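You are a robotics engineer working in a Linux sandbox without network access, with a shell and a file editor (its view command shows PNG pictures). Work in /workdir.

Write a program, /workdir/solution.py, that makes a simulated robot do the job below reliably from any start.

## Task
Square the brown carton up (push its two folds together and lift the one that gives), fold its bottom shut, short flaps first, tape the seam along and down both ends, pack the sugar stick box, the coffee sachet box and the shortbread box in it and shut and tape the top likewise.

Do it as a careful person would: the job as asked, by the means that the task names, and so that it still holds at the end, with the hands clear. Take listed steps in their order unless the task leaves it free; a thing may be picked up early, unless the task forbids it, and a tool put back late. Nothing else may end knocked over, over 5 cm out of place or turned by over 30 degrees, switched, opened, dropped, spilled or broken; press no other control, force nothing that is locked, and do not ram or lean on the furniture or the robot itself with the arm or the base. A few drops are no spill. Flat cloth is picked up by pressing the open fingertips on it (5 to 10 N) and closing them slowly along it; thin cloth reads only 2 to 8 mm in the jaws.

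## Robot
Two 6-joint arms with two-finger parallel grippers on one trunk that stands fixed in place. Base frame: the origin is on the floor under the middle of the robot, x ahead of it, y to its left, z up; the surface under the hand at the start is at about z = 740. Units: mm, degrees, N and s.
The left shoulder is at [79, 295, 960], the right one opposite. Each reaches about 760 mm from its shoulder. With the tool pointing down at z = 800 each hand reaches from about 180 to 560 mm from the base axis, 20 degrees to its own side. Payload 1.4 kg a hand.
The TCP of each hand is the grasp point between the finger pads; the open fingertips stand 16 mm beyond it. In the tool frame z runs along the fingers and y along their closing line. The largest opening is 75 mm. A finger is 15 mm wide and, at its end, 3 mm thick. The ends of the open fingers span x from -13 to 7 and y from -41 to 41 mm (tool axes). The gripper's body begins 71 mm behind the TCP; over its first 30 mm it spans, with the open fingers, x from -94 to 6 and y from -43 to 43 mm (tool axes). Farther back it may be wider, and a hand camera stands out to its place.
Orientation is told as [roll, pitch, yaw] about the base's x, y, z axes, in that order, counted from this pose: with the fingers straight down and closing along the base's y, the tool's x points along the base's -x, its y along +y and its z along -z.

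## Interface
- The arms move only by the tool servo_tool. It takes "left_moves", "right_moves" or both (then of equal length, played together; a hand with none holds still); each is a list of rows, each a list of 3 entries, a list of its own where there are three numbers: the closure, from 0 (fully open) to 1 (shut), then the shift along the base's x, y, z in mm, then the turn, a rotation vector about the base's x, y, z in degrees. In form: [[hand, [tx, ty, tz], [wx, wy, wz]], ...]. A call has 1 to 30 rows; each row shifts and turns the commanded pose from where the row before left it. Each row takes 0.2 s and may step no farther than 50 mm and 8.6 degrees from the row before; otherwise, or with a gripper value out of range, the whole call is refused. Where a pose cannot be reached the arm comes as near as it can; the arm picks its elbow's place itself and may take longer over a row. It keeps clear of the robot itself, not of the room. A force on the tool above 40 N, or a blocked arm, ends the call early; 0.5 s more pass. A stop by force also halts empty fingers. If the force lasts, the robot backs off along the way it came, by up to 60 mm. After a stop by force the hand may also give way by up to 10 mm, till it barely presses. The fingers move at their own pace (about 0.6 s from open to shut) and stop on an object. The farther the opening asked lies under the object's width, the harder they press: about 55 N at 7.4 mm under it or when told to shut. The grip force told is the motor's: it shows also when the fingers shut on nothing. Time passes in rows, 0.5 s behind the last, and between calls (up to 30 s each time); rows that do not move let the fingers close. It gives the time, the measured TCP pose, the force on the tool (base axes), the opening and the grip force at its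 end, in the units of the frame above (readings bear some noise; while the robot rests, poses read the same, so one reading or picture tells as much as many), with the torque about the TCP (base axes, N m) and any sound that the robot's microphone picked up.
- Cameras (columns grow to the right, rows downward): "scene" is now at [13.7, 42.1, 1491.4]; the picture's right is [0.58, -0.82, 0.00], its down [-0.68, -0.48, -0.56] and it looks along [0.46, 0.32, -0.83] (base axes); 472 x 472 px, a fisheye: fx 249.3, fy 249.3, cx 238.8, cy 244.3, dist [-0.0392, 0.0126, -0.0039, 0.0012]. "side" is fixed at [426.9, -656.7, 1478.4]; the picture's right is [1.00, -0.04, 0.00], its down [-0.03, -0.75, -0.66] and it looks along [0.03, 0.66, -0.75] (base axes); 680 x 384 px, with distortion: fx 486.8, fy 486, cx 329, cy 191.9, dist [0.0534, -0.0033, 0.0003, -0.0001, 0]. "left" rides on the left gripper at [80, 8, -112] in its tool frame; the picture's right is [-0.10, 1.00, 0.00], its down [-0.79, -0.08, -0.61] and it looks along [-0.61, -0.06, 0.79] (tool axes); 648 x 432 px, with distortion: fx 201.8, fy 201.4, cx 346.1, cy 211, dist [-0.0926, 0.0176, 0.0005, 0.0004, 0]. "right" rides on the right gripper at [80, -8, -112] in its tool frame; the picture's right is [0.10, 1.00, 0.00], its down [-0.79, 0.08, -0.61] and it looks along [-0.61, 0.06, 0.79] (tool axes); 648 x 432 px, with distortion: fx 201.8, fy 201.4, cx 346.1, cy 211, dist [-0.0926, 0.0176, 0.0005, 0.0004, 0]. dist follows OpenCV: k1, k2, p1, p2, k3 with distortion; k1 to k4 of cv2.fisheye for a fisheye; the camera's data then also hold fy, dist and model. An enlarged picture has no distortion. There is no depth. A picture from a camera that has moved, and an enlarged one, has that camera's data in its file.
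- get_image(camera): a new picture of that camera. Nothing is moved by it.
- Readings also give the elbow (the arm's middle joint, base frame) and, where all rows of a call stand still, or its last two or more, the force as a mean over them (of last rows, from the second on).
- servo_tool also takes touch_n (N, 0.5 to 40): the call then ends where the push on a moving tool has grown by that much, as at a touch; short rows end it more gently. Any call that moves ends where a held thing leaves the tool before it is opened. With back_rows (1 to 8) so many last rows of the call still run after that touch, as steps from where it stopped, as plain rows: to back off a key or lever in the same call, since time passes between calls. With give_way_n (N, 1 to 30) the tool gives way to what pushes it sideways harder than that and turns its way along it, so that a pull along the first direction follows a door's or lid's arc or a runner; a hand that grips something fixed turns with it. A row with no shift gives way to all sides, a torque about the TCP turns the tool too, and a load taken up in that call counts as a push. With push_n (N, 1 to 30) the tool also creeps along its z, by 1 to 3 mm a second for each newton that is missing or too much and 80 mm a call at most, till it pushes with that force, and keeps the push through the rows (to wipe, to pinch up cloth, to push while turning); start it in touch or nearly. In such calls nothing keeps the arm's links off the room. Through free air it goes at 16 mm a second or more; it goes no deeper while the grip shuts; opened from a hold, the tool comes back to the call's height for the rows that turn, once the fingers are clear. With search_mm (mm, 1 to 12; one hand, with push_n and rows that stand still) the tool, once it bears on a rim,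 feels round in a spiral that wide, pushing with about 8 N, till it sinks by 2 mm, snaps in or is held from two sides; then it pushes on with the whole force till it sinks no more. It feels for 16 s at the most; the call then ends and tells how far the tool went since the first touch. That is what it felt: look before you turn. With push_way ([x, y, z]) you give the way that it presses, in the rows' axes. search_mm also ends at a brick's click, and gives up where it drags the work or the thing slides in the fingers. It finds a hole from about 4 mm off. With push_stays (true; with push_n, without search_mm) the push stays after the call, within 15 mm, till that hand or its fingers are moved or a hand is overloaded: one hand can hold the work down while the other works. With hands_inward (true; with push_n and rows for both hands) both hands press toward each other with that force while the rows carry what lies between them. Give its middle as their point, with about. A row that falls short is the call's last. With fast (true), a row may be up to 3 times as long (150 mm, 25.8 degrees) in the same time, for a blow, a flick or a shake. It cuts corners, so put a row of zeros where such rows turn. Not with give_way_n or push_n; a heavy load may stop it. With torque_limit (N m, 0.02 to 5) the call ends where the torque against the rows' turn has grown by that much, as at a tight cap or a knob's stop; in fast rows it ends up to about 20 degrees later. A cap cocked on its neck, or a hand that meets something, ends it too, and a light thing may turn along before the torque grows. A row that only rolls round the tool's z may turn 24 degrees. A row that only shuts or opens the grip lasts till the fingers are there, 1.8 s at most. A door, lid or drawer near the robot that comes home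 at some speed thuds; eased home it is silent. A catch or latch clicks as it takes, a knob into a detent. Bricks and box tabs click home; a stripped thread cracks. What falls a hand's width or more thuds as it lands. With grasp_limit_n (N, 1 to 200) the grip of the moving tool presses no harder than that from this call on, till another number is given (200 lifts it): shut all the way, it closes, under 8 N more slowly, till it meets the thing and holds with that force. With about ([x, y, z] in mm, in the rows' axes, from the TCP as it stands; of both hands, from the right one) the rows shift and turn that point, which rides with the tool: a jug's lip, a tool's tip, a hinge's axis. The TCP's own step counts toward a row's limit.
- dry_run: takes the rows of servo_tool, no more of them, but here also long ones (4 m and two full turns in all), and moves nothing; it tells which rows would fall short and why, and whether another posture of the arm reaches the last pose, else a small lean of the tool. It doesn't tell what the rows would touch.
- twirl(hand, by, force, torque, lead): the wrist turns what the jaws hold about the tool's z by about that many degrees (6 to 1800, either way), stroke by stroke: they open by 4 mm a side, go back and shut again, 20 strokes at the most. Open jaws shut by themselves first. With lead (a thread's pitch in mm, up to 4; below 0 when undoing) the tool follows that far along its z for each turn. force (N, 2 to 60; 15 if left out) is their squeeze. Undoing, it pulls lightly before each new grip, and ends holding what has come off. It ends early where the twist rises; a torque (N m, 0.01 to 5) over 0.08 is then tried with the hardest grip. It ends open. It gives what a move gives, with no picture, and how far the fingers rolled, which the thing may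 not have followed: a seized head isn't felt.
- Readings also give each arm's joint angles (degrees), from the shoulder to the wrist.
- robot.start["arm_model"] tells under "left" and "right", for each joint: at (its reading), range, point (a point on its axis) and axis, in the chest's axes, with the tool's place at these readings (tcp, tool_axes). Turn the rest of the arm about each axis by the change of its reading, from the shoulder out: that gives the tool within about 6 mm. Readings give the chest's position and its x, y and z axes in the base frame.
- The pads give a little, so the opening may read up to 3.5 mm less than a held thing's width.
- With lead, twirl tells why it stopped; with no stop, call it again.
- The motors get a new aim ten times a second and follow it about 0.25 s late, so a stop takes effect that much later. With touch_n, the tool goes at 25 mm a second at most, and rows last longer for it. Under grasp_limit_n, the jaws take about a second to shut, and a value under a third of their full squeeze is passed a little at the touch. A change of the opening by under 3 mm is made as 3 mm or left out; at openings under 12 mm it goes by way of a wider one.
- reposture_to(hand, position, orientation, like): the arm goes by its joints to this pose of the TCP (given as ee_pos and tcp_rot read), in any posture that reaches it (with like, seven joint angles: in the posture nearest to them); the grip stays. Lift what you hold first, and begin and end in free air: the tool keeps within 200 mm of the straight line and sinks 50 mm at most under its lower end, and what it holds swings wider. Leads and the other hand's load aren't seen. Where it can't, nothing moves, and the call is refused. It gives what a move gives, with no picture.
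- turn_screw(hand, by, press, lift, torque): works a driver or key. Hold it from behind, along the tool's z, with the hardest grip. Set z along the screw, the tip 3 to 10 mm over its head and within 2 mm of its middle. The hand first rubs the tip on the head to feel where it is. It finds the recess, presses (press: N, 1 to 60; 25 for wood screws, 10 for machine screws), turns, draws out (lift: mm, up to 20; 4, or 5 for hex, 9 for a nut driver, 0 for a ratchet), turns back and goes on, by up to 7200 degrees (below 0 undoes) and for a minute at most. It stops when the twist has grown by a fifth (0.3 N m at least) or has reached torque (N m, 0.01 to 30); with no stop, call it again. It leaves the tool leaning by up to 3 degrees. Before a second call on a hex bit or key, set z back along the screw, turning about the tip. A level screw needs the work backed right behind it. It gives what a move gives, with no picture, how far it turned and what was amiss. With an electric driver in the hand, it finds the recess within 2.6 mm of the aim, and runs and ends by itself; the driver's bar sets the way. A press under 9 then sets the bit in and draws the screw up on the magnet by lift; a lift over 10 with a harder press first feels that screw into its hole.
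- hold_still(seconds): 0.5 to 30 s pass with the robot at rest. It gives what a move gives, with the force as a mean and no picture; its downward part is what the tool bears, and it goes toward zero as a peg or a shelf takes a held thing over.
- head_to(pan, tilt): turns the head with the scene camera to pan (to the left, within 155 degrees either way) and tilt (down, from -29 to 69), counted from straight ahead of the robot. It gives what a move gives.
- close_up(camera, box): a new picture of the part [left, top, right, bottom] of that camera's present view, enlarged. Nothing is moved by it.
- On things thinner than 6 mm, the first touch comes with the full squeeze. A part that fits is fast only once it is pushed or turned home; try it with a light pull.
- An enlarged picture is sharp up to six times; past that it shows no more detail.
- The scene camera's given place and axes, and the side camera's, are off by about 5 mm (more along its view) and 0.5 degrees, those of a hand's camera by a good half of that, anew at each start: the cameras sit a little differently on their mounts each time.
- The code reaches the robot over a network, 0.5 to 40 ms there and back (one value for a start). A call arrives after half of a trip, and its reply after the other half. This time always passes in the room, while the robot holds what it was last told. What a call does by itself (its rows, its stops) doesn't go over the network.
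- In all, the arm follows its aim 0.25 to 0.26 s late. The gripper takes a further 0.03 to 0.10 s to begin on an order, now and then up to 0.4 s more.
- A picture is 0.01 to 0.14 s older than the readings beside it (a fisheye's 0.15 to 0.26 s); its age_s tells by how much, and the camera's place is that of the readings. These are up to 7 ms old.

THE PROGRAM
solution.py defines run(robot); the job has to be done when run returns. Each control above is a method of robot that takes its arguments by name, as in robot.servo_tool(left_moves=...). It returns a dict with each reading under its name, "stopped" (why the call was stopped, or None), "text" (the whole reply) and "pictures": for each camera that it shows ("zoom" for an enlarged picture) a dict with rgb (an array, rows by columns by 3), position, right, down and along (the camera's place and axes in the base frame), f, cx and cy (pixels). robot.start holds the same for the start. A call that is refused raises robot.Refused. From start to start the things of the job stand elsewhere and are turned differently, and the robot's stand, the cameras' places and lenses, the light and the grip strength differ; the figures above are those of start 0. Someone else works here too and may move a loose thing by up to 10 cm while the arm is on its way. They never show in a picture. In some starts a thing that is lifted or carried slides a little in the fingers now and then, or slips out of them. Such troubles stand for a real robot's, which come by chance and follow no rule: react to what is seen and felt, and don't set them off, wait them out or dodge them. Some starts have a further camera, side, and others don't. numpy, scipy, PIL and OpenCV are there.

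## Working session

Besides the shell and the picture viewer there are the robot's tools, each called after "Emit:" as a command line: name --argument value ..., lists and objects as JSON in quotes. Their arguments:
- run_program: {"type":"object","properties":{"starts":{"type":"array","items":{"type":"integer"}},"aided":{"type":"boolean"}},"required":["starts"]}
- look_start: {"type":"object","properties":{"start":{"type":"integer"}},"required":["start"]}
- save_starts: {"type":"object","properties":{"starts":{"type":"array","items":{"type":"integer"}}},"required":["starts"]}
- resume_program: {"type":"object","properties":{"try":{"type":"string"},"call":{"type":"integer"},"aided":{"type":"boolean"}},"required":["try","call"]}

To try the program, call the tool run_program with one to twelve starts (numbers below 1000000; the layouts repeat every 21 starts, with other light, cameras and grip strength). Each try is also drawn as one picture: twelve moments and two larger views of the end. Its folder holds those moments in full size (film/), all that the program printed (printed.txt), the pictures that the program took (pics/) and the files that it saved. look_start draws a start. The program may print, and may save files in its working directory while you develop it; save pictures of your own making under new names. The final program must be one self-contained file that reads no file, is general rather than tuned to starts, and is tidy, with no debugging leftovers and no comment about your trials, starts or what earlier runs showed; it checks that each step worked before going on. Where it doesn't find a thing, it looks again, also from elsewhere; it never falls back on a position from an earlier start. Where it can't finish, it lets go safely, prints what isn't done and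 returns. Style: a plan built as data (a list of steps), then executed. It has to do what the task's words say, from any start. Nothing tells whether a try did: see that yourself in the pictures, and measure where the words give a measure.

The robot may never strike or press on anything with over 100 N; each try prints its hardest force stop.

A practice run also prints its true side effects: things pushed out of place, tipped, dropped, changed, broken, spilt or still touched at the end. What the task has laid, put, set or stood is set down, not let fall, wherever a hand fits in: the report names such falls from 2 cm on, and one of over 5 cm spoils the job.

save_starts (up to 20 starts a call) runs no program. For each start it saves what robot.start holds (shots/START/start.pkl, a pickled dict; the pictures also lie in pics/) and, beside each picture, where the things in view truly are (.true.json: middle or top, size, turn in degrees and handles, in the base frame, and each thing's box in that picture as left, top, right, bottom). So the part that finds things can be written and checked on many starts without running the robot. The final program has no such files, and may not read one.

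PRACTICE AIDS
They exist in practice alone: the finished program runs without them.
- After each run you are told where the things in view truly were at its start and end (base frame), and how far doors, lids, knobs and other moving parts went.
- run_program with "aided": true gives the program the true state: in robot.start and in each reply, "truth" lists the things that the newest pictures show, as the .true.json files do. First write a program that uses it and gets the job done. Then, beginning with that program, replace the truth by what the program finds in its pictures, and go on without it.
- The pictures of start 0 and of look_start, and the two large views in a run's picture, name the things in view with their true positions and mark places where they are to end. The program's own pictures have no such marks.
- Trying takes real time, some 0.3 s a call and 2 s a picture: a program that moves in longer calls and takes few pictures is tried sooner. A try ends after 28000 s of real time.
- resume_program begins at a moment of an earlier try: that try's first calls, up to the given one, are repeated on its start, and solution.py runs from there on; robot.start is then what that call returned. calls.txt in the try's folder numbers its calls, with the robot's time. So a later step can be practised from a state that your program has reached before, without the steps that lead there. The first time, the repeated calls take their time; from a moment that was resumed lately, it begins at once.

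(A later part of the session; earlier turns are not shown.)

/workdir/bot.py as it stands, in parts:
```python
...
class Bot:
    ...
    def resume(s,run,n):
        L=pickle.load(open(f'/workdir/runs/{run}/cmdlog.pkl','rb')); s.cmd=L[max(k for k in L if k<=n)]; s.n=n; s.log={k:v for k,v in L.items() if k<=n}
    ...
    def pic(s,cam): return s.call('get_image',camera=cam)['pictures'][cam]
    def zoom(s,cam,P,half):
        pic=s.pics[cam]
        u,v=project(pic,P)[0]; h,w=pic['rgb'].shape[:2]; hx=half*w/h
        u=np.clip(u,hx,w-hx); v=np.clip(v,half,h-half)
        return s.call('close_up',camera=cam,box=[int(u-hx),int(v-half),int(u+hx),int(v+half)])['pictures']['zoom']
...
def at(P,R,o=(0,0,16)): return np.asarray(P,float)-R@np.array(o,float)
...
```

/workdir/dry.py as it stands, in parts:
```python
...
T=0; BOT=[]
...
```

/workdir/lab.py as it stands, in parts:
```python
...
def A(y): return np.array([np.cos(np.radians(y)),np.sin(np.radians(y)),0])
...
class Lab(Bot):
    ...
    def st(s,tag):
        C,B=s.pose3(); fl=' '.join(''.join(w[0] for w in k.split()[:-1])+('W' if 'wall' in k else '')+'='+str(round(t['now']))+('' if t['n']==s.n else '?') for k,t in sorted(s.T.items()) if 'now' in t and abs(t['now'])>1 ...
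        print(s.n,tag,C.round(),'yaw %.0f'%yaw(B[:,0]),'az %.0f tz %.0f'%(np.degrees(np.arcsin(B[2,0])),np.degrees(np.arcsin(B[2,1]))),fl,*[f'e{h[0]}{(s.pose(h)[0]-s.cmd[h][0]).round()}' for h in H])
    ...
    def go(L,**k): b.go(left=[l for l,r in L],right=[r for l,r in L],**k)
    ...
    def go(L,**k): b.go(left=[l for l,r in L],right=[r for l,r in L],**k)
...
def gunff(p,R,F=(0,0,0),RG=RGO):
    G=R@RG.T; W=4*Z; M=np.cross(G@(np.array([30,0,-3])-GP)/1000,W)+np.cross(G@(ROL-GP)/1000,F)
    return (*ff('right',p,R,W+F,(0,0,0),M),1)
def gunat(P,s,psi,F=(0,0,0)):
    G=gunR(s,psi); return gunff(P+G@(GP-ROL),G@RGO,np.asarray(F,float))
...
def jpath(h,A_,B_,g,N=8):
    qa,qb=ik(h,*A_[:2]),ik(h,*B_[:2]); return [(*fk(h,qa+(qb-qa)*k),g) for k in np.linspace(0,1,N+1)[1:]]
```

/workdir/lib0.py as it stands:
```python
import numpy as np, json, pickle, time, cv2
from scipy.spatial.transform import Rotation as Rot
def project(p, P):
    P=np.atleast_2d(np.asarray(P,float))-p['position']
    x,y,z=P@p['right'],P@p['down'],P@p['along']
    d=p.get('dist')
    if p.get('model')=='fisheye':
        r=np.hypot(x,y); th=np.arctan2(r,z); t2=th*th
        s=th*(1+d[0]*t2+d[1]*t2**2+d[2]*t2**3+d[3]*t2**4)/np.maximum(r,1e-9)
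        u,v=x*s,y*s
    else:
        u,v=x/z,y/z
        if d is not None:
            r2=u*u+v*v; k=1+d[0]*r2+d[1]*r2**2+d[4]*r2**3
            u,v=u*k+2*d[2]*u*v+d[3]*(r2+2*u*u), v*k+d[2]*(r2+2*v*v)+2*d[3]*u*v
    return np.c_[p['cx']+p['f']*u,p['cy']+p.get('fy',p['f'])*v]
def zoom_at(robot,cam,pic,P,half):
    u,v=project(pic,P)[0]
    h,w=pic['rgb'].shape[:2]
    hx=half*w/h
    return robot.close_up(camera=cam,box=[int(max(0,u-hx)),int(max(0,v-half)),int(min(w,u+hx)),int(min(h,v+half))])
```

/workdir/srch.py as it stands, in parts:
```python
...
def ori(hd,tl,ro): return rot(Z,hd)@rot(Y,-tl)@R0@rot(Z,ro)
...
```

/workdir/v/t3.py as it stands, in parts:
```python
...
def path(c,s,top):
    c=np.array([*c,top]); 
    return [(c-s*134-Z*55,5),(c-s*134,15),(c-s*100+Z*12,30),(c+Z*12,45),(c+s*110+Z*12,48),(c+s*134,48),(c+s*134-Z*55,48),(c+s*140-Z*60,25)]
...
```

```bash
cd /workdir; cat bot.py kin.py
```

```text
from kin import *
from lib0 import project
import json, pickle
np.set_printoptions(precision=1,suppress=True,linewidth=200)
H=('left','right')
def rv(A,B): return Rot.from_matrix(B@A.T).as_rotvec(degrees=True)
def rvm(w): return Rot.from_rotvec(w,degrees=True).as_matrix()
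class Bot:
    def __init__(s,robot):
        s.robot=robot; s.r=robot.start; s.T={}; s.n=0; s.pics=dict(robot.start.get('pictures',{})); s.note(s.r)
        s.cmd={}; s.log={}; s.raw=[]
        for h in H: s.sync(h); s.cmd[h][2]=0. if s.r[h+'_grip_width']>70 else 1.
    def resume(s,run,n):
        L=pickle.load(open(f'/workdir/runs/{run}/cmdlog.pkl','rb')); s.cmd=L[max(k for k in L if k<=n)]; s.n=n; s.log={k:v for k,v in L.items() if k<=n}
    def keep(s):
        s.log[s.n]={h:list(c) for h,c in s.cmd.items()}; pickle.dump(s.log,open('cmdlog.pkl','wb'))
    def sync(s,h):
        g=s.cmd[h][2] if h in s.cmd else 0.
        s.cmd[h]=[*s.pose(h),g]
    def pose(s,h): return np.array(s.r[h+'_ee_pos']),rpy2R(s.r[h+'_tcp_rot'])
    def F(s,h): return np.array(s.r[h+'_wrist_force'])
    def note(s,r):
        if 'left_ee_pos' in r: s.r=r
        for t in r.get('truth',[]): s.T[t['name'].replace('brown carton ','')]=dict(t,n=s.n)
        s.pics.update(r.get('pictures',{}))
        return r
    def call(s,name,**k):
        s.n+=1
        return s.note(getattr(s.robot,name)(**k))
    def jump(s,h,p,R,like=None):
        k={} if like is None else {'like':like}
        r=s.call('reposture_to',hand=h,position=[float(x) for x in p],orientation=[float(x) for x in R2rpy(R)],**k)
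        s.cmd[h][:2]=np.array(p,float),R; s.keep()
        return r
    def go(s,left=None,right=None,step=25,turn=6,tag='',**k):
        """left/right: list of waypoints (p,R,g); None entries keep the former value"""
        W={h:w for h,w in zip(H,(left,right)) if w is not None}
        W={h:([w] if isinstance(w,tuple) else w) for h,w in W.items()}
        n=max(len(w) for w in W.values()); rows={h:[] for h in W}; track={h:[] for h in W}
        cur={h:list(s.cmd[h]) for h in W}
        for i in range(n):
            nxt={}
            for h in W:
                w=tuple(W[h][min(i,len(W[h])-1)])+(None,None)
                nxt[h]=[cur[h][j] if w[j] is None else w[j] for j in range(3)]; nxt[h][0]=np.asarray(nxt[h][0],float)
            m=int(max(1,max(np.ceil(max(np.linalg.norm(nxt[h][0]-cur[h][0])/step,np.linalg.norm(rv(cur[h][1],nxt[h][1]))/turn)-1e-6) for h in W)))
            for h in W:
                d=(nxt[h][0]-cur[h][0])/m; w=rv(cur[h][1],nxt[h][1])/m
                for j in range(1,m+1):
                    rows[h].append([float(nxt[h][2]),d.tolist(),w.tolist()]); track[h].append([cur[h][0]+d*j,rvm(w*j)@cur[h][1],nxt[h][2]])
                cur[h]=nxt[h]
        N=len(next(iter(rows.values())))
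        for h in W:
            mg=[margin(h,t[0],t[1]) for t in track[h]]
            bd=min(body(h,t[0],t[1]) for t in track[h])
            if bd<3: print('!! body',tag,h,round(bd))
            if min(mg)<1: print('!! margin',tag,h,round(min(mg),1),int(np.argmin(mg)),N,ik(h,*track[h][int(np.argmin(mg))][:2]))
        for a in range(0,N,30):
            r=s.call('servo_tool',**{h+'_moves':rows[h][a:a+30] for h in W},**k)
            for h in W: s.cmd[h]=list(track[h][min(a+30,N)-1])
            if r['stopped'] or 'out of reach' in r['text']:
                print('!!',tag,r['stopped'],[l[:200] for l in r['text'].split('\n') if 'out of reach' in l])
                for h in (H if r['stopped'] else W): s.sync(h)
                break
        if not r['stopped'] and 'out of reach' not in r['text']:
            for h in W: s.raw.append((h,s.cmd[h][0],s.cmd[h][1],q6(r,h),s.F(h),np.array(r[h+'_moment'])))
            pickle.dump(s.raw,open('raw.pkl','wb'))
        s.keep(); s.show(tag,list(W))
        return r
    def show(s,tag,hands=H):
        r=s.r
        ex=[l for l in r['text'].split('\n') if l.split(':')[0] not in ('time_s','chest position','chest axes','head pan, tilt') and not l.startswith(('left_','right_')) and 'allow a turn' not in l]
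        print(f'#{s.n} t={r["time_s"]}',tag,' | '.join(f'{h[0]} p{s.pose(h)[0]} e{s.pose(h)[0]-s.cmd[h][0]} er{rv(s.cmd[h][1],s.pose(h)[1])} F{s.F(h)} w{r[h+"_grip_width"]}' for h in hands),(r['stopped'] or '')[:90],*[e for e in ex if e!=r['stopped']])
    def pic(s,cam): return s.call('get_image',camera=cam)['pictures'][cam]
    def zoom(s,cam,P,half):
        pic=s.pics[cam]
        u,v=project(pic,P)[0]; h,w=pic['rgb'].shape[:2]; hx=half*w/h
        u=np.clip(u,hx,w-hx); v=np.clip(v,half,h-half)
        return s.call('close_up',camera=cam,box=[int(u-hx),int(v-half),int(u+hx),int(v+half)])['pictures']['zoom']
    def angles(s):
        c=s.T.get('brown carton',{})
        print('   truth',c.get('centre'),c.get('yaw'),c.get('tilt'),'' if c.get('n')==s.n else 'OLD',' '.join(''.join(w[0] for w in k.split()[:-1])+('W' if 'wall' in k else '')+'='+str(t['now']) for k,t in sorted(s.T.items()) if 'now' in t and t['n']==s.n and abs(t['now'])>.5))

def at(P,R,o=(0,0,16)): return np.asarray(P,float)-R@np.array(o,float)
CAMP={'left':np.array([80,8,-112.]),'right':np.array([80,-8,-112.])}
CAMR={'left':np.c_[[-.10,1,0],[-.79,-.08,-.61],[-.61,-.06,.79]],'right':np.c_[[.10,1,0],[-.79,.08,-.61],[-.61,.06,.79]]}
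import numpy as np
from scipy.spatial.transform import Rotation as Rot
R0=np.diag([-1.,1,-1]); T0=np.array([[0,0,1.],[0,1,0],[-1,0,0]])
X,Y,Z=np.eye(3)
SGN={'left':-1,'right':1}
LO=np.array([-148,-88,2,-88,2,-118.]); HI=np.array([173,118,175,88,178,118.])
def rot(axis,deg):
    a=np.asarray(axis,float); x,y,z=a/np.linalg.norm(a); t=np.radians(deg); c,s=np.cos(t),np.sin(t); C=1-c
    return np.array([[c+x*x*C,x*y*C-z*s,x*z*C+y*s],[y*x*C+z*s,c+y*y*C,y*z*C-x*s],[z*x*C-y*s,z*y*C+x*s,c+z*z*C]])
def rpy2R(e): return Rot.from_euler('xyz',e,degrees=True).as_matrix()@R0
def R2rpy(R): return Rot.from_matrix(R@R0).as_euler('xyz',degrees=True)
def unit(v): v=np.asarray(v,float); return v/np.linalg.norm(v)
def frame(z,y=None,x=None):
    z=unit(z)
    if y is not None:
        y=unit(np.asarray(y,float)-z*np.dot(y,z)); x=np.cross(y,z)
    else:
        x=unit(np.asarray(x,float)-z*np.dot(x,z)); y=np.cross(z,x)
    return np.c_[x,y,z]
def fk(hand,q,full=False):
    s=SGN[hand]; R=rot(Z,s*q[0]); b=np.array([60,-300.*s,960]); sh=b+R@[20,0,0]
    R=R@rot(Y,q[1]); el=sh+R@[0,0,264]
    R=R@rot(Y,q[2]-90); w5=el+R@[245,0,60]
    R=R@rot(Y,q[3]); W=w5+R@[74,0,0]
    R=R@rot(Z,-s*(q[4]-90))@rot(X,s*q[5])@T0
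    p=W+R@[44,0,166.3]
    return (p,R,np.array([sh,el,w5,W])) if full else (p,R)
FL=np.hypot(245,60); FA=np.degrees(np.arctan2(60,245))
def ik(hand,p,R):
    s=SGN[hand]; W=np.asarray(p,float)-R@[44,0,166.3]-[60,-300.*s,960]
    a=np.degrees(np.arctan2(W[1],W[0])); M=rot(Z,-a)@R@T0.T
    b=np.degrees(np.arcsin(np.clip(M[1,0],-1,1))); pit=np.degrees(np.arctan2(-M[2,0],M[0,0]))
    if pit<-120: pit+=360
    c=np.degrees(np.arctan2(-M[1,2],M[1,1]))
    r=np.hypot(W[0],W[1])-20-74*np.cos(np.radians(pit)); h=W[2]+74*np.sin(np.radians(pit))
    D=np.hypot(r,h); cs=(D*D-264**2-FL**2)/(2*264*FL)
    if cs>1: return np.array([s*a,90,FA-(D-264-FL),0,90-s*b,s*c])-[0,0,FA,0,0,0]
    e=np.degrees(np.arccos(max(cs,-1)))
    q2=np.degrees(np.arctan2(r,h)-np.arctan2(FL*np.sin(np.radians(e)),264+FL*cs)); q4=e+FA
    return np.array([s*a,q2,q4,pit+90-q2-q4,90-s*b,s*c])
def margin(hand,p,R):
    q=ik(hand,p,R); m=np.minimum(q-LO,HI-q); m[2]=min(m[2],q[2]-FA)
    return m.min()
def q6(r,hand): 
    q=r[hand+'_joint angles']; return np.array(q[:2]+q[3:])
KJ=np.array([80,80,80,15,12,10.])
def jac(h,q):
    p,R=fk(h,q); J=np.zeros((6,6))
    for i in range(6):
        d=np.zeros(6); d[i]=1e-3; p2,R2=fk(h,q+d)
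        J[:3,i]=(p2-p)/1000/np.radians(1e-3); J[3:,i]=Rot.from_matrix(R2@R.T).as_rotvec()/np.radians(1e-3)
    return J
def ff(h,p,R,F,o=(0,0,16),M=(0,0,0)):
    """command that leaves the tool at (p,R) while it exerts F at tool point o"""
    assert margin(h,p,R)>0,('ik',h,p,ik(h,p,R))
    q=ik(h,p,R); F=np.asarray(F,float); w=np.r_[F,np.cross(R@np.asarray(o,float)/1000,F)+M]
    return fk(h,q+np.degrees(jac(h,q).T@w/KJ))
def body(h,p,R):
    """clearance (mm) of hand and wrist to the shelf and the shoulder base"""
    sh,el,w5,W=fk(h,ik(h,p,R),True)[2]; s=SGN[h]
    P=np.array([p+R@[88,-8*s,-122],p+R@[44,-4*s,-135],p+R@[-44,0,-100],p+R@[-70,40,-85],p+R@[-70,-40,-85],p+R@[0,0,10],W,w5,w5+(el-w5)*.3]); r=np.array([25,15,45,20,20,15,50,50,45])
    d1=np.hypot(np.maximum(P[:,0]-155,0),np.maximum(abs(P[:,2]-835)-22,0))
    d2=np.hypot(np.maximum(np.hypot(P[:,0]-60,P[:,1]+300*s)-62,0),np.maximum(P[:,2]-990,0))
    return (np.minimum(d1,d2)-r).min()
```

```bash
cd /workdir
cat srch.py geo.py dry.py lib0.py dev.py mont.py last.sh; cat runs/072_start1/solution.py; cat runs/073_start1/printed.txt
```

```text
from geo import *
from bot import at,rv
def ori(hd,tl,ro): return rot(Z,hd)@rot(Y,-tl)@R0@rot(Z,ro)
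_H={}
def cloud(h,w):
    if (h,w) not in _H:
        P=hand(h,np.array([5000.,0,0]),np.eye(3),w); P={k:v-[5000,0,0] for k,v in P.items()}
        tip=np.r_[P['f+tip'],P['f-tip']]; rest=np.concatenate([v for k,v in P.items() if 'tip' not in k])
        _H[h,w]=tip,rest,np.clip((16-rest[:,2])/90,.15,1)
    return _H[h,w]
def sd(P,world):
    out=np.full(len(P),1e3)
    for c,R,h in world.values():
        d=abs((P-c)@R)-h; out=np.minimum(out,np.linalg.norm(np.maximum(d,0),axis=1)+np.minimum(d.max(1),0))
    return out
def armpts(h,p,R):
    sh,el,w5,W=fk(h,ik(h,p,R),True)[2]
    return np.array([p+R@[-44,0,-115],p+R@[0,0,-30],p+R@[88,0,-122],W,w5,*[w5+(el-w5)*k for k in (.25,.5,.75,1)],(sh+el)/2]),np.array([55,30,22,45,45,40,40,40,45,45])
def rate(h,p,R,w,world,other=None,cap=25):
    m=margin(h,p,R)
    if m<0: return m-30
    m=min(m,body(h,p,R))
    if m<0: return m-20
    tip,rest,k=cloud(h,w); world={**TABLE,**world}
    m=min(m,(sd(p+rest@R.T,world)/k).min()); A,r=armpts(h,p,R); m=min(m,(sd(A[3:],world)-r[3:]).min())
    if other is not None:
        B,r2=armpts('left' if h=='right' else 'right',*other); m=min(m,(np.linalg.norm(A[:,None]-B,axis=2)-r[:,None]-r2).min())
    return min(m,cap)
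def touch(h,Q,n,R,w=0):
    """tip centre over Q, backed off along -n till the tip only touches"""
    tip=cloud(h,w)[0]; p=at(Q,R,(0,0,13)); return p-n*((p+tip[tip[:,2]>9]@R.T-Q)@n).max()
def best(h,items,hds,tls,ros,w=0,other=None,pen=.12):
    """items: list of (Q,n,world) -> smooth orientation path"""
    G=[(a,b,c) for a in hds for b in tls for c in ros]; Rs=np.array([ori(*g) for g in G])
    D=np.degrees(np.arccos(np.clip((np.einsum('aij,bij->ab',Rs,Rs)-1)/2,-1,1)))
    S=np.array([[rate(h,touch(h,Q,n,R,w),R,w,W,other) for R in Rs] for Q,n,W in items]); C=np.exp(-np.clip(S,-40,40)/6)*30
    acc=C[0]; bk=[]
    for c in C[1:]:
        M=acc[:,None]+(D*pen)**2; bk.append(M.argmin(0)); acc=M.min(0)+c
    i=[acc.argmin()]
    for b in bk[::-1]: i.append(b[i[-1]])
    i=i[::-1]; return [(G[j],round(S[k,j])) for k,j in enumerate(i)]
from kin import *
import cv2
def _seg(a,b,n): return np.linspace(a,b,n)
def hand(h,p,R,w=0.):
    """dict part -> points (base frame)"""
    s=SGN[h]; P={}
    for nm,sg in (('f+',1),('f-',-1)):
        pts=[]
        for z in np.linspace(16,-65,15):
            k=(16-z)/81; x0,x1=-8-86*k,7-k; th=3+22*k
            for x in np.linspace(x0,x1,7): pts.append([x,sg*w/2,z])
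            for x,tt in ((x0,3+6*k),(x1,3+6*k),(x0*.7+x1*.3,th),(x0*.3+x1*.7,th)): pts.append([x,sg*(w/2+tt),z])
        pts=np.array(pts); P[nm+'tip']=pts[pts[:,2]>9]; P[nm]=pts[pts[:,2]<=9]
    P['rail']=np.array([[x,y,z] for x in np.linspace(-94,6,6) for y in np.linspace(-43,43,5) for z in (-71,-101)])
    an=np.linspace(0,2*np.pi,12,endpoint=False)
    P['body']=np.array([[-44+30*np.cos(a),30*np.sin(a),z] for a in an for z in (-115,-135,-155)])
    P['cam']=np.r_[[[88+x,-8*s+y,-122+z] for x in (-13,13) for y in (-13,13) for z in (-13,13)],_seg([-14,0,-138],[75,-8*s,-125],6)]
    P={k:p+v@R.T for k,v in P.items()}
    if margin(h,p,R)>-15:
        sh,el,w5,W=fk(h,ik(h,p,R),True)[2]
        S=np.array([[x,y,z] for x in (-1,0,1) for y in (-1,0,1) for z in (-1,0,1) if x or y or z]); S=S/np.linalg.norm(S,axis=1)[:,None]
        P['wrist']=np.r_[W+42*S,w5+42*S,(W+w5)/2+42*S]; P['fore']=np.concatenate([w5+(el-w5)*k+35*S for k in (.2,.4,.6,.8,1)])
    return P
def box(c,R,size): return (np.asarray(c,float),np.asarray(R,float),np.asarray(size,float)/2)
def carton(c,B,al=90,fl={}):
    """c: centre of front wall's outer face; B columns a,t,n (n from front wall into tube); fl: lb,rb,fb,bb,lt,.. degrees"""
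    a,t,n=B.T; x=np.radians(al); d=a*np.cos(x)+n*np.sin(x); e=n*np.cos(x)-a*np.sin(x); o=c+n*3.5; out={}
    W={'f':(o,a,-n,240,51),'b':(o+170*d,a,n,240,51),'l':(o-120*a+85*d,d,e,170,47),'r':(o+120*a+85*d,d,-e,170,47)}
    for k,(m,u,nn,L,hh) in W.items():
        out[k+'W']=box(m+nn*1.75,np.c_[u,t,nn],(L,101 if hh>50 else 94,3.5))
        for q,sg in (('b',-1),('t',1)):
            f=np.radians(fl.get(k+q,0)); v=sg*t*np.cos(f)-nn*np.sin(f); w=nn*np.cos(f)+sg*t*np.sin(f)
            out[k+q]=box(m+sg*t*hh+v*43+w*1.75,np.c_[u,v,w],(L-6,86,3.5))
    return out
def sdist(P,bx):
    c,R,h=bx; d=abs((P-c)@R)-h
    return (np.linalg.norm(np.maximum(d,0),axis=1)+np.minimum(d.max(1),0)).min()
TABLE={'table':box([600,0,700],np.eye(3),(760,1600,80))}
def near(H,world,lim=8):
    out=[(round(sdist(P,bx)),k,n) for k,P in H.items() for n,bx in world.items()]
    return ' '.join(f'{k}/{n}:{d}' for d,k,n in sorted(out) if d<lim)
def handgap(A,Bb):
    from scipy.spatial import cKDTree
    return cKDTree(np.concatenate(list(A.values()))).query(np.concatenate(list(Bb.values())))[0].min()
def check(tag,world,lim=8,**hs):
    Hs={h:hand(h,*v) for h,v in hs.items()}
    print(tag,*[f'| {h[0]} m{margin(h,*hs[h][:2]):.0f} b{body(h,*hs[h][:2]):.0f} '+near(H,{**TABLE,**world},lim) for h,H in Hs.items()],f'| gap {handgap(*Hs.values()):.0f}' if len(Hs)>1 else '')
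    return Hs
def draw(frames,path='v/a.png',sc=.55):
    ims=[]
    for world,Hs in frames:
        col=[]
        for (u,v,o) in ((-Y,X,(-500,150)),(-Y,Z,(-500,700)),(X,Z,(50,700))):
            im=np.full((int(560*sc),int(1000*sc),3),255,np.uint8); f=lambda P:np.c_[(P@u-o[0])*sc,im.shape[0]-(P@v-o[1])*sc].astype(np.int32)
            for n,(c,R,h) in world.items():
                C=np.array([c+R@(h*[x,y,z]) for x in (-1,1) for y in (-1,1) for z in (-1,1)]); cv2.polylines(im,[cv2.convexHull(f(C))],True,(30,90,160),1)
            for h,H in Hs.items():
                for k,P in H.items():
                    if k!='fore': cv2.polylines(im,[cv2.convexHull(f(P))],True,(200,0,0) if h=='left' else (0,130,0),1)
            if v is Z: cv2.line(im,(0,int(im.shape[0]-40*sc)),(im.shape[1],int(im.shape[0]-40*sc)),(0,0,0))
            col.append(im)
        ims.append(np.hstack(col))
    cv2.imwrite(path,np.vstack(ims))
import sys,runpy; sys.path.insert(0,'/workdir')
import lab,bot; from lab import *
from geo import hand
from srch import sd
from scipy.spatial import cKDTree
class Fake:
    def __init__(s):
        s.start={'pictures':{},'text':'','stopped':None,'time_s':0}
        for h in H: s.start.update({h+'_ee_pos':[0,0,0],h+'_tcp_rot':[0,0,0],h+'_grip_width':0,h+'_wrist_force':[0,0,0],h+'_moment':[0,0,0],h+'_joint angles':[0]*7})
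    def __getattr__(s,n):
        def f(**k):
            global T
            if n=='servo_tool':
                T+=.5+.2*max(len(k.get(h+'_moves',[])) for h in H); b=BOT[0]; cur={h:list(b.cmd[h]) for h in H}; worst=(99,); hit={}; wg=99
                for i in range(max(len(k.get(h+'_moves',[])) for h in H)):
                    for h in H:
                        if h+'_moves' in k:
                            g,d,w=k[h+'_moves'][i]; cur[h]=[cur[h][0]+d,rvm(w)@cur[h][1],g]
                            if getattr(b,'world',None):
                                for nm,P in hand(h,*cur[h][:2],75*(1-g)).items():
                                    for wn,bx in b.world.items():
                                        v=sd(P,{0:bx}).min()
                                        if v<4 and 'tip' not in nm and not (nm[0]=='f' and nm!='fore' and v>-99 and wn in b.touchy): hit[h[0]+nm+'/'+wn]=min(hit.get(h[0]+nm+'/'+wn,99),round(v))
                    worst=min(worst,gapLR(cur['left'],cur['right']))
                    if getattr(b,'gun',0): wg=min(wg,cKDTree(gunpts(*cur['right'][:2])).query(np.concatenate(list(hand('left',*cur['left'][:2],75*(1-cur['left'][2])).values())))[0].min())
                if wg<25: print('   gun gap',round(wg))
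                if worst[0]<35: print('   gap',worst)
                if hit: print('   hit',hit)
            if n=='hold_still': T+=k['seconds']
            return dict(s.start,pictures={k.get('camera'):None,'zoom':None})
        return f
T=0; BOT=[]
_i=Lab.__init__
def init(s,r): _i(s,r); BOT.append(s); s.touchy=('fb','bb','lb','rb')
Lab.__init__=init; Lab.st=lambda s,tag:print(s.n,tag,'t=%.0f'%T); Lab.keep=lambda s:None; Lab.zoom=lambda *a:None; Lab.dry=True
lab.frame2=lambda b:b.nom
bot.pickle.dump=lambda *a:None
runpy.run_path('solution.py')['run'](Fake())
import numpy as np, json, pickle, time, cv2
from scipy.spatial.transform import Rotation as Rot
def project(p, P):
    P=np.atleast_2d(np.asarray(P,float))-p['position']
    x,y,z=P@p['right'],P@p['down'],P@p['along']
    d=p.get('dist')
    if p.get('model')=='fisheye':
        r=np.hypot(x,y); th=np.arctan2(r,z); t2=th*th
        s=th*(1+d[0]*t2+d[1]*t2**2+d[2]*t2**3+d[3]*t2**4)/np.maximum(r,1e-9)
        u,v=x*s,y*s
    else:
        u,v=x/z,y/z
        if d is not None:
            r2=u*u+v*v; k=1+d[0]*r2+d[1]*r2**2+d[4]*r2**3
            u,v=u*k+2*d[2]*u*v+d[3]*(r2+2*u*u), v*k+d[2]*(r2+2*v*v)+2*d[3]*u*v
    return np.c_[p['cx']+p['f']*u,p['cy']+p.get('fy',p['f'])*v]
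def zoom_at(robot,cam,pic,P,half):
    u,v=project(pic,P)[0]
    h,w=pic['rgb'].shape[:2]
    hx=half*w/h
    return robot.close_up(camera=cam,box=[int(max(0,u-hx)),int(max(0,v-half)),int(min(w,u+hx)),int(min(h,v+half))])
import json, numpy as np, cv2
from PIL import Image
from lib0 import project
def load(path):
    path=path.replace('.png','')
    p=json.load(open(path+'.json'))
    for k in ('position','right','down','along'): p[k]=np.array(p[k],float)
    p['rgb']=np.array(Image.open(path+'.png').convert('RGB'))
    return p
def ortho(p,o,u,v,ur,vr,res=0.5):
    us=np.arange(ur[0],ur[1],res); vs=np.arange(vr[1],vr[0],-res)
    U,V=np.meshgrid(us,vs)
    P=np.asarray(o,float)+U[...,None]*np.asarray(u,float)+V[...,None]*np.asarray(v,float)
    q=project(p,P.reshape(-1,3)).astype(np.float32).reshape(*U.shape,2)
    return cv2.remap(p['rgb'],q[...,0],q[...,1],cv2.INTER_CUBIC)
def grid(im,ur,vr,res,step=20):
    im=im.copy(); ov=im.copy()
    for a in range(int(np.ceil(ur[0]/step))*step,int(ur[1]),step):
        x=int((a-ur[0])/res); cv2.line(ov,(x,0),(x,im.shape[0]),(0,255,255),1); cv2.putText(im,str(a),(x+1,10),0,0.33,(0,0,255));cv2.putText(ov,str(a),(x+1,10),0,0.33,(0,0,255))
    for a in range(int(np.ceil(vr[0]/step))*step,int(vr[1]),step):
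        y=int((vr[1]-a)/res); cv2.line(ov,(0,y),(im.shape[1],y),(0,255,255),1); cv2.putText(im,str(a),(1,y-1),0,0.33,(0,0,255));cv2.putText(ov,str(a),(1,y-1),0,0.33,(0,0,255))
    return cv2.addWeighted(im,0.7,ov,0.3,0)
import sys
from PIL import Image, ImageDraw
def mont(files,out,cols=3,scale=1.0,labels=None):
    ims=[Image.open(f).convert('RGB') for f in files]
    w=int(max(i.width for i in ims)*scale);h=int(max(i.height for i in ims)*scale)
    rows=(len(ims)+cols-1)//cols
    M=Image.new('RGB',(w*cols,h*rows))
    for k,i in enumerate(ims):
        i=i.resize((int(i.width*scale),int(i.height*scale)),Image.LANCZOS)
        d=ImageDraw.Draw(i); d.text((3,3),labels[k] if labels else '/'.join(files[k].split('/')[-3:]),fill=(255,255,0))
        M.paste(i,((k%cols)*w,(k//cols)*h))
    M.save(out)
if __name__=='__main__':
    mont(sys.argv[4:],sys.argv[1],int(sys.argv[2]),float(sys.argv[3]))
#!/bin/bash
# last.sh cols scale pattern [slice]  -> montage of newest run's pictures
R=${RUN:-$(ls -d runs/* | sort -t/ -k2 -V | tail -1)}
F=$(ls $R/pics/*$3*.png | grep -v /000_ | sed -n "${4:-1,\$}p")
python3 mont.py v/a.png $1 $2 $F
import sys; sys.path.insert(0,'/workdir')
from lab import *; from srch import sd
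def run(robot):
    b=Lab(robot); b.resume('060_start1',78)
    C=np.array([380,-40,877.]); a=A(-88); n=np.cross(Z,a); b.world=stand(C[:2],-88,dict(lb=88,rb=88,bb=-4))
    G=lambda f:lgrip(C,a,-1,-88,68,f)
    p,R=rbase(C,a,70,55,-8); p2,R2=rbase(C,a,70,65,0); b.go(right=[(p,R,.5),(p,R,.5),(p2+a*80-Z*10,R2,.5),(p2+a*100-n*90-Z*10,ori(70,60,0),.5),(np.array([330,-340,1000.]),ori(45,42,0),.2)],turn=8); b.st('right off')
    b.world=None
    c=np.array([602,-469,768.]); B=rot(Z,18); Gp=c+B@GP; R=B@RGN
    b.go(right=[(np.array([400,-420,960.]),ori(18,40,0),.2),(Gp-R[:,2]*80,R,.2),(Gp,R,.2)],step=25); b.go(right=[(None,None,.6),(None,None,1)]); print(b.r['right_grip_width'])
    G2=np.array([450,-470,768.]); B2=rot(Z,55)
    r=b.go(right=[gunff(Gp+Z*15,R,RG=RGN),gunff(G2+Z*15,B2@RGN,RG=RGN),(G2,B2@RGN,1)],step=20,turn=5)
    if r['stopped']: print(r['text']); return
    R=B2@RGN; b.go(right=[(G2,R,.3),(G2,R,.3),(G2+Z*90,R,.3),(np.array([350,-370,990.]),ori(65,42,0),1)])
    y=-45; C=np.array([425,-105,877.]); a=A(y); n=np.cross(Z,a)
    b.go(left=(*G(0),1),step=10,turn=3); b.st('placed')
    b.go(left=[(*G(f),1) for f in np.linspace(0,58,7)],turn=4); b.st('bent')
    Q=lambda *k:frontR(C,a,*k); b.world=stand(C[:2],y,dict(lb=88,rb=88,fb=58))
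    b.go(right=[Q(50,0,40),Q(58,0,6),Q(60,2)],step=15,turn=8); b.st('on it')
    p,R=G(58); b.go(left=[(p,R,.6),(p,R,.6),(p-R[:,2]*90,R,.6)]); b.st('let go')
    b.go(right=[Q(65,5),Q(75,6),Q(90,6),Q(90,12)],step=8); b.st('pinned')
    G=lambda f:lgrip(C,a,1,-85,60,f); b.world=stand(C[:2],y,dict(lb=88,rb=88,fb=90))
    p,R=G(0); b.go(left=[(p-R[:,2]*110,R,0),(p,R,0)],step=25,turn=8); b.go(left=[(p,R,.5),(p,R,1)]); b.st('gripped'); b.world=None
    b.go(left=[(*G(f),1) for f in np.linspace(0,62,7)],turn=4); b.call('hold_still',seconds=4); b.st('bent')
    p,R=G(35); b.go(left=[(p,R,1),(p,R,.6),(p,R,.6),(p-R[:,2]*90,R,.6)],turn=8); b.st('let go')
    P=lambda *k:backL(C,a,*k); b.world=stand(C[:2],y,dict(lb=88,rb=88,fb=90,bb=33))
    p,R,_=P(32,0,20); b.go(left=[(p-a*70+Z*20,R,0),(p,R,0)],step=25,turn=8); b.st('behind'); b.world=None
    for f0 in (50,70,90): b.go(left=[P(f0-15,4),P(f0,6)],step=8); b.st(f0)
    T=C+Z*54.5; R=rot(a,-4)@wedgeL(a,0,42); b.go(left=(*ffmax('left',at(T-75*a+Z*5,R),R,-Z),0)); b.st('hold'); b.world=stand(C[:2],y,dict(lb=88,rb=88,fb=90,bb=90))
    R2=B2@RGO
    b.go(right=[Q(80,0,20),Q(60,0,40),(G2+Z*200,ori(20,30,0),.3),(G2+Z*100,ori(-35,20,0),.3),(G2+Z*100,rot(Z,-80)@R0,.3),(G2+Z*90,R2,.3),(G2,R2,.3)],turn=8.5); b.st('at gun')
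    b.go(right=[(None,None,.6),(None,None,1)]); print(b.r['right_grip_width'])
    r=b.go(right=[gunff(G2+Z*40,R2),gunff(G2+Z*110-Y*50,R2)],step=20); b.st('gun up')
    p,R,_=b.cmd['right']; p2,R2,_=gunat(T+190*a-40*Z,-a,5)
    W=jpath('right',b.cmd['right'],gunat(np.array([540,-430,930.]),A(105),10),1); print([(round(gunpts(*w[:2])[:,2].min()),round(sd(gunpts(*w[:2]),b.world).min())) for w in W]); r=b.go(right=W+[(p2,R2,1)],step=25,turn=6)
    b.call('head_to',pan=-25,tilt=50); b.nomT=T,a; gunlook(b,'beside')
111 wall roller(u,n,z)=[132.2   4.5 -31.9] psi=4 heard: rip [ 431. -106.  876.] yaw -43 az 0 tz -90 bb=90 fb=90 ft=2 lb=93 lW=88 rb=90 el[ 40. -40.  61.] er[ 15. -24. -22.]
114 up roller(u,n,z)=[131.8   3.6  -3.9] psi=4 heard: rip [ 431. -106.  876.] yaw -43 az 0 tz -90 bb=90 fb=90 ft=2 lb=93 lW=88 rb=90 el[ 40. -40.  61.] er[ 17. -24. -28.]
117 over roller(u,n,z)=[112.4  -0.   19.8] psi=17  [ 431. -105.  876.] yaw -43 az 0 tz -90 bb=90 fb=90 ft=2 lb=93 lW=88 rb=90 el[ 40. -40.  61.] er[ -5.  -1. -40.]
120 top roller(u,n,z)=[32.1  3.9 14.9] psi=26 heard: rip, rip, rip [ 432. -105.  876.] yaw -43 az 0 tz -90 bb=90 fb=90 ft=2 lb=93 lW=88 rb=90 el[ 40. -40.  61.] er[ 4.  0. 13.]
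121 waiting [ 430. -102.  876.] yaw -43 az 0 tz -90 bb=90 fb=90 ft=2? lb=93 lW=88 rb=90 el[1. 0. 2.] er[ 4.  0. 13.]
124 end roller(u,n,z)=[-114.    -0.5   12.7] psi=49 heard: rip, rip, rip, rip [ 430. -102.  876.] yaw -43 az 0 tz -90 bb=90 fb=90 ft=2? lb=93 lW=88 rb=90 el[1. 0. 2.] er[ 2. -5.  1.]
125 held [ 430. -102.  876.] yaw -43 az 0 tz -90 bb=90 fb=90 ft=2 lb=93 lW=88 rb=90 el[ 21. -30.  81.] er[ 2. -5.  0.]
128 round roller(u,n,z)=[-137.1    3.2   -2.4] psi=50  [ 430. -102.  876.] yaw -43 az 0 tz -90 bb=90 fb=90 ft=2 lb=93 lW=88 rb=90 el[ 21. -30.  81.] er[ -4.   1. -21.]
131 in roller(u,n,z)=[-132.5    5.    -3.8] psi=50 heard: rip [ 430. -103.  876.] yaw -42 az 0 tz -90 bb=90 fb=90 ft=2 lb=93 lW=88 rb=90 el[ 21. -30.  81.] er[-20.  25. -16.]
134 down roller(u,n,z)=[-133.2    5.8  -33.7] psi=50  [ 430. -103.  876.] yaw -42 az 0 tz -90 bb=90 fb=90 ft=2 lb=93 lW=88 rb=90 el[ 22. -30.  80.] er[-20.  25. -12.]
137 tilt35 roller(u,n,z)=[-137.2    7.3  -35.7] psi=35 heard: snap [ 430. -104.  876.] yaw -43 az 0 tz -90 bb=90 fb=90 ft=2 lb=93 lW=88 rb=90 el[ 21. -30.  80.] er[-18.  18. -21.]
140 tilt20 roller(u,n,z)=[-143.5   11.5  -31.5] psi=19  [ 430. -104.  876.] yaw -43 az 0 tz -90 bb=90 fb=90 ft=2 lb=93 lW=88 rb=90 el[ 21. -30.  80.] er[-21.  19. -23.]
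143 away roller(u,n,z)=[-166.2   -3.2  -43.5] psi=21  [ 430. -104.  876.] yaw -43 az 0 tz -90 bb=90 fb=90 ft=2 lb=93 lW=88 rb=90 el[ 21. -30.  80.] er[ -8.  -4. -37.]
```

```bash
cd /workdir; cat > solution.py <<'EOF'
import sys; sys.path.insert(0,'/workdir')
from lab import *
def run(robot):
    b=Lab(robot); b.resume('073_start1',143); b.gun=1
    y=-43; a=A(y); n=np.cross(Z,a); T=np.array([431,-104,929.]); s=-a; b.nomT=T,a
    g=lambda u,z,psi,F=(0,0,0),no=-6:gunat(T+(u-5)*a+(z+1)*Z+no*n,s,psi,F)
    R=ori(y-45,52,-45); p=at(T-30*a+50*n+Z*3,R)
    b.go(left=[(p+Z*15,R,1),(p+n*70-a*60+Z*35,R,1),(np.array([330,250,960.]),ori(-60,55,0),1)],step=20); b.st('left off')
    b.go(right=[g(-170,0,40),g(-150,45,50),g(-40,45,35),g(100,45,18),g(190,30,8),g(190,-30,5)],step=20); b.st('back')
    b.pic('scene'); b.zoom('scene',T-a*122-Z*25,30); b.pic('left'); b.zoom('left',T-a*122-Z*25,60)
    W=[gunat(np.array([540,-430,930.]),A(105),10)]; b.go(right=W)
    G2=np.array([450,-470,768.]); B2=rot(Z,55); R2=B2@RGO
    b.go(right=jpath('right',W[0],gunff(G2+Z*110-Y*50,R2),1)+[gunff(G2+Z*30,R2),(G2+Z*3,R2,1)],step=20); b.st('down')
    b.go(right=[(G2,R2,.3),(G2,R2,.3),(G2+Z*90,R2,.3)]); b.pic('side')
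    print({k:(t.get('centre'),t.get('yaw'),t.get('size')) for k,t in b.T.items() if 'tape' in k or 'box' in k})
    print([k for k in b.T])
EOF
python3 dry.py
```

```text
144 left off t=5
146 back t=13
151 down t=24
{}
[]
```

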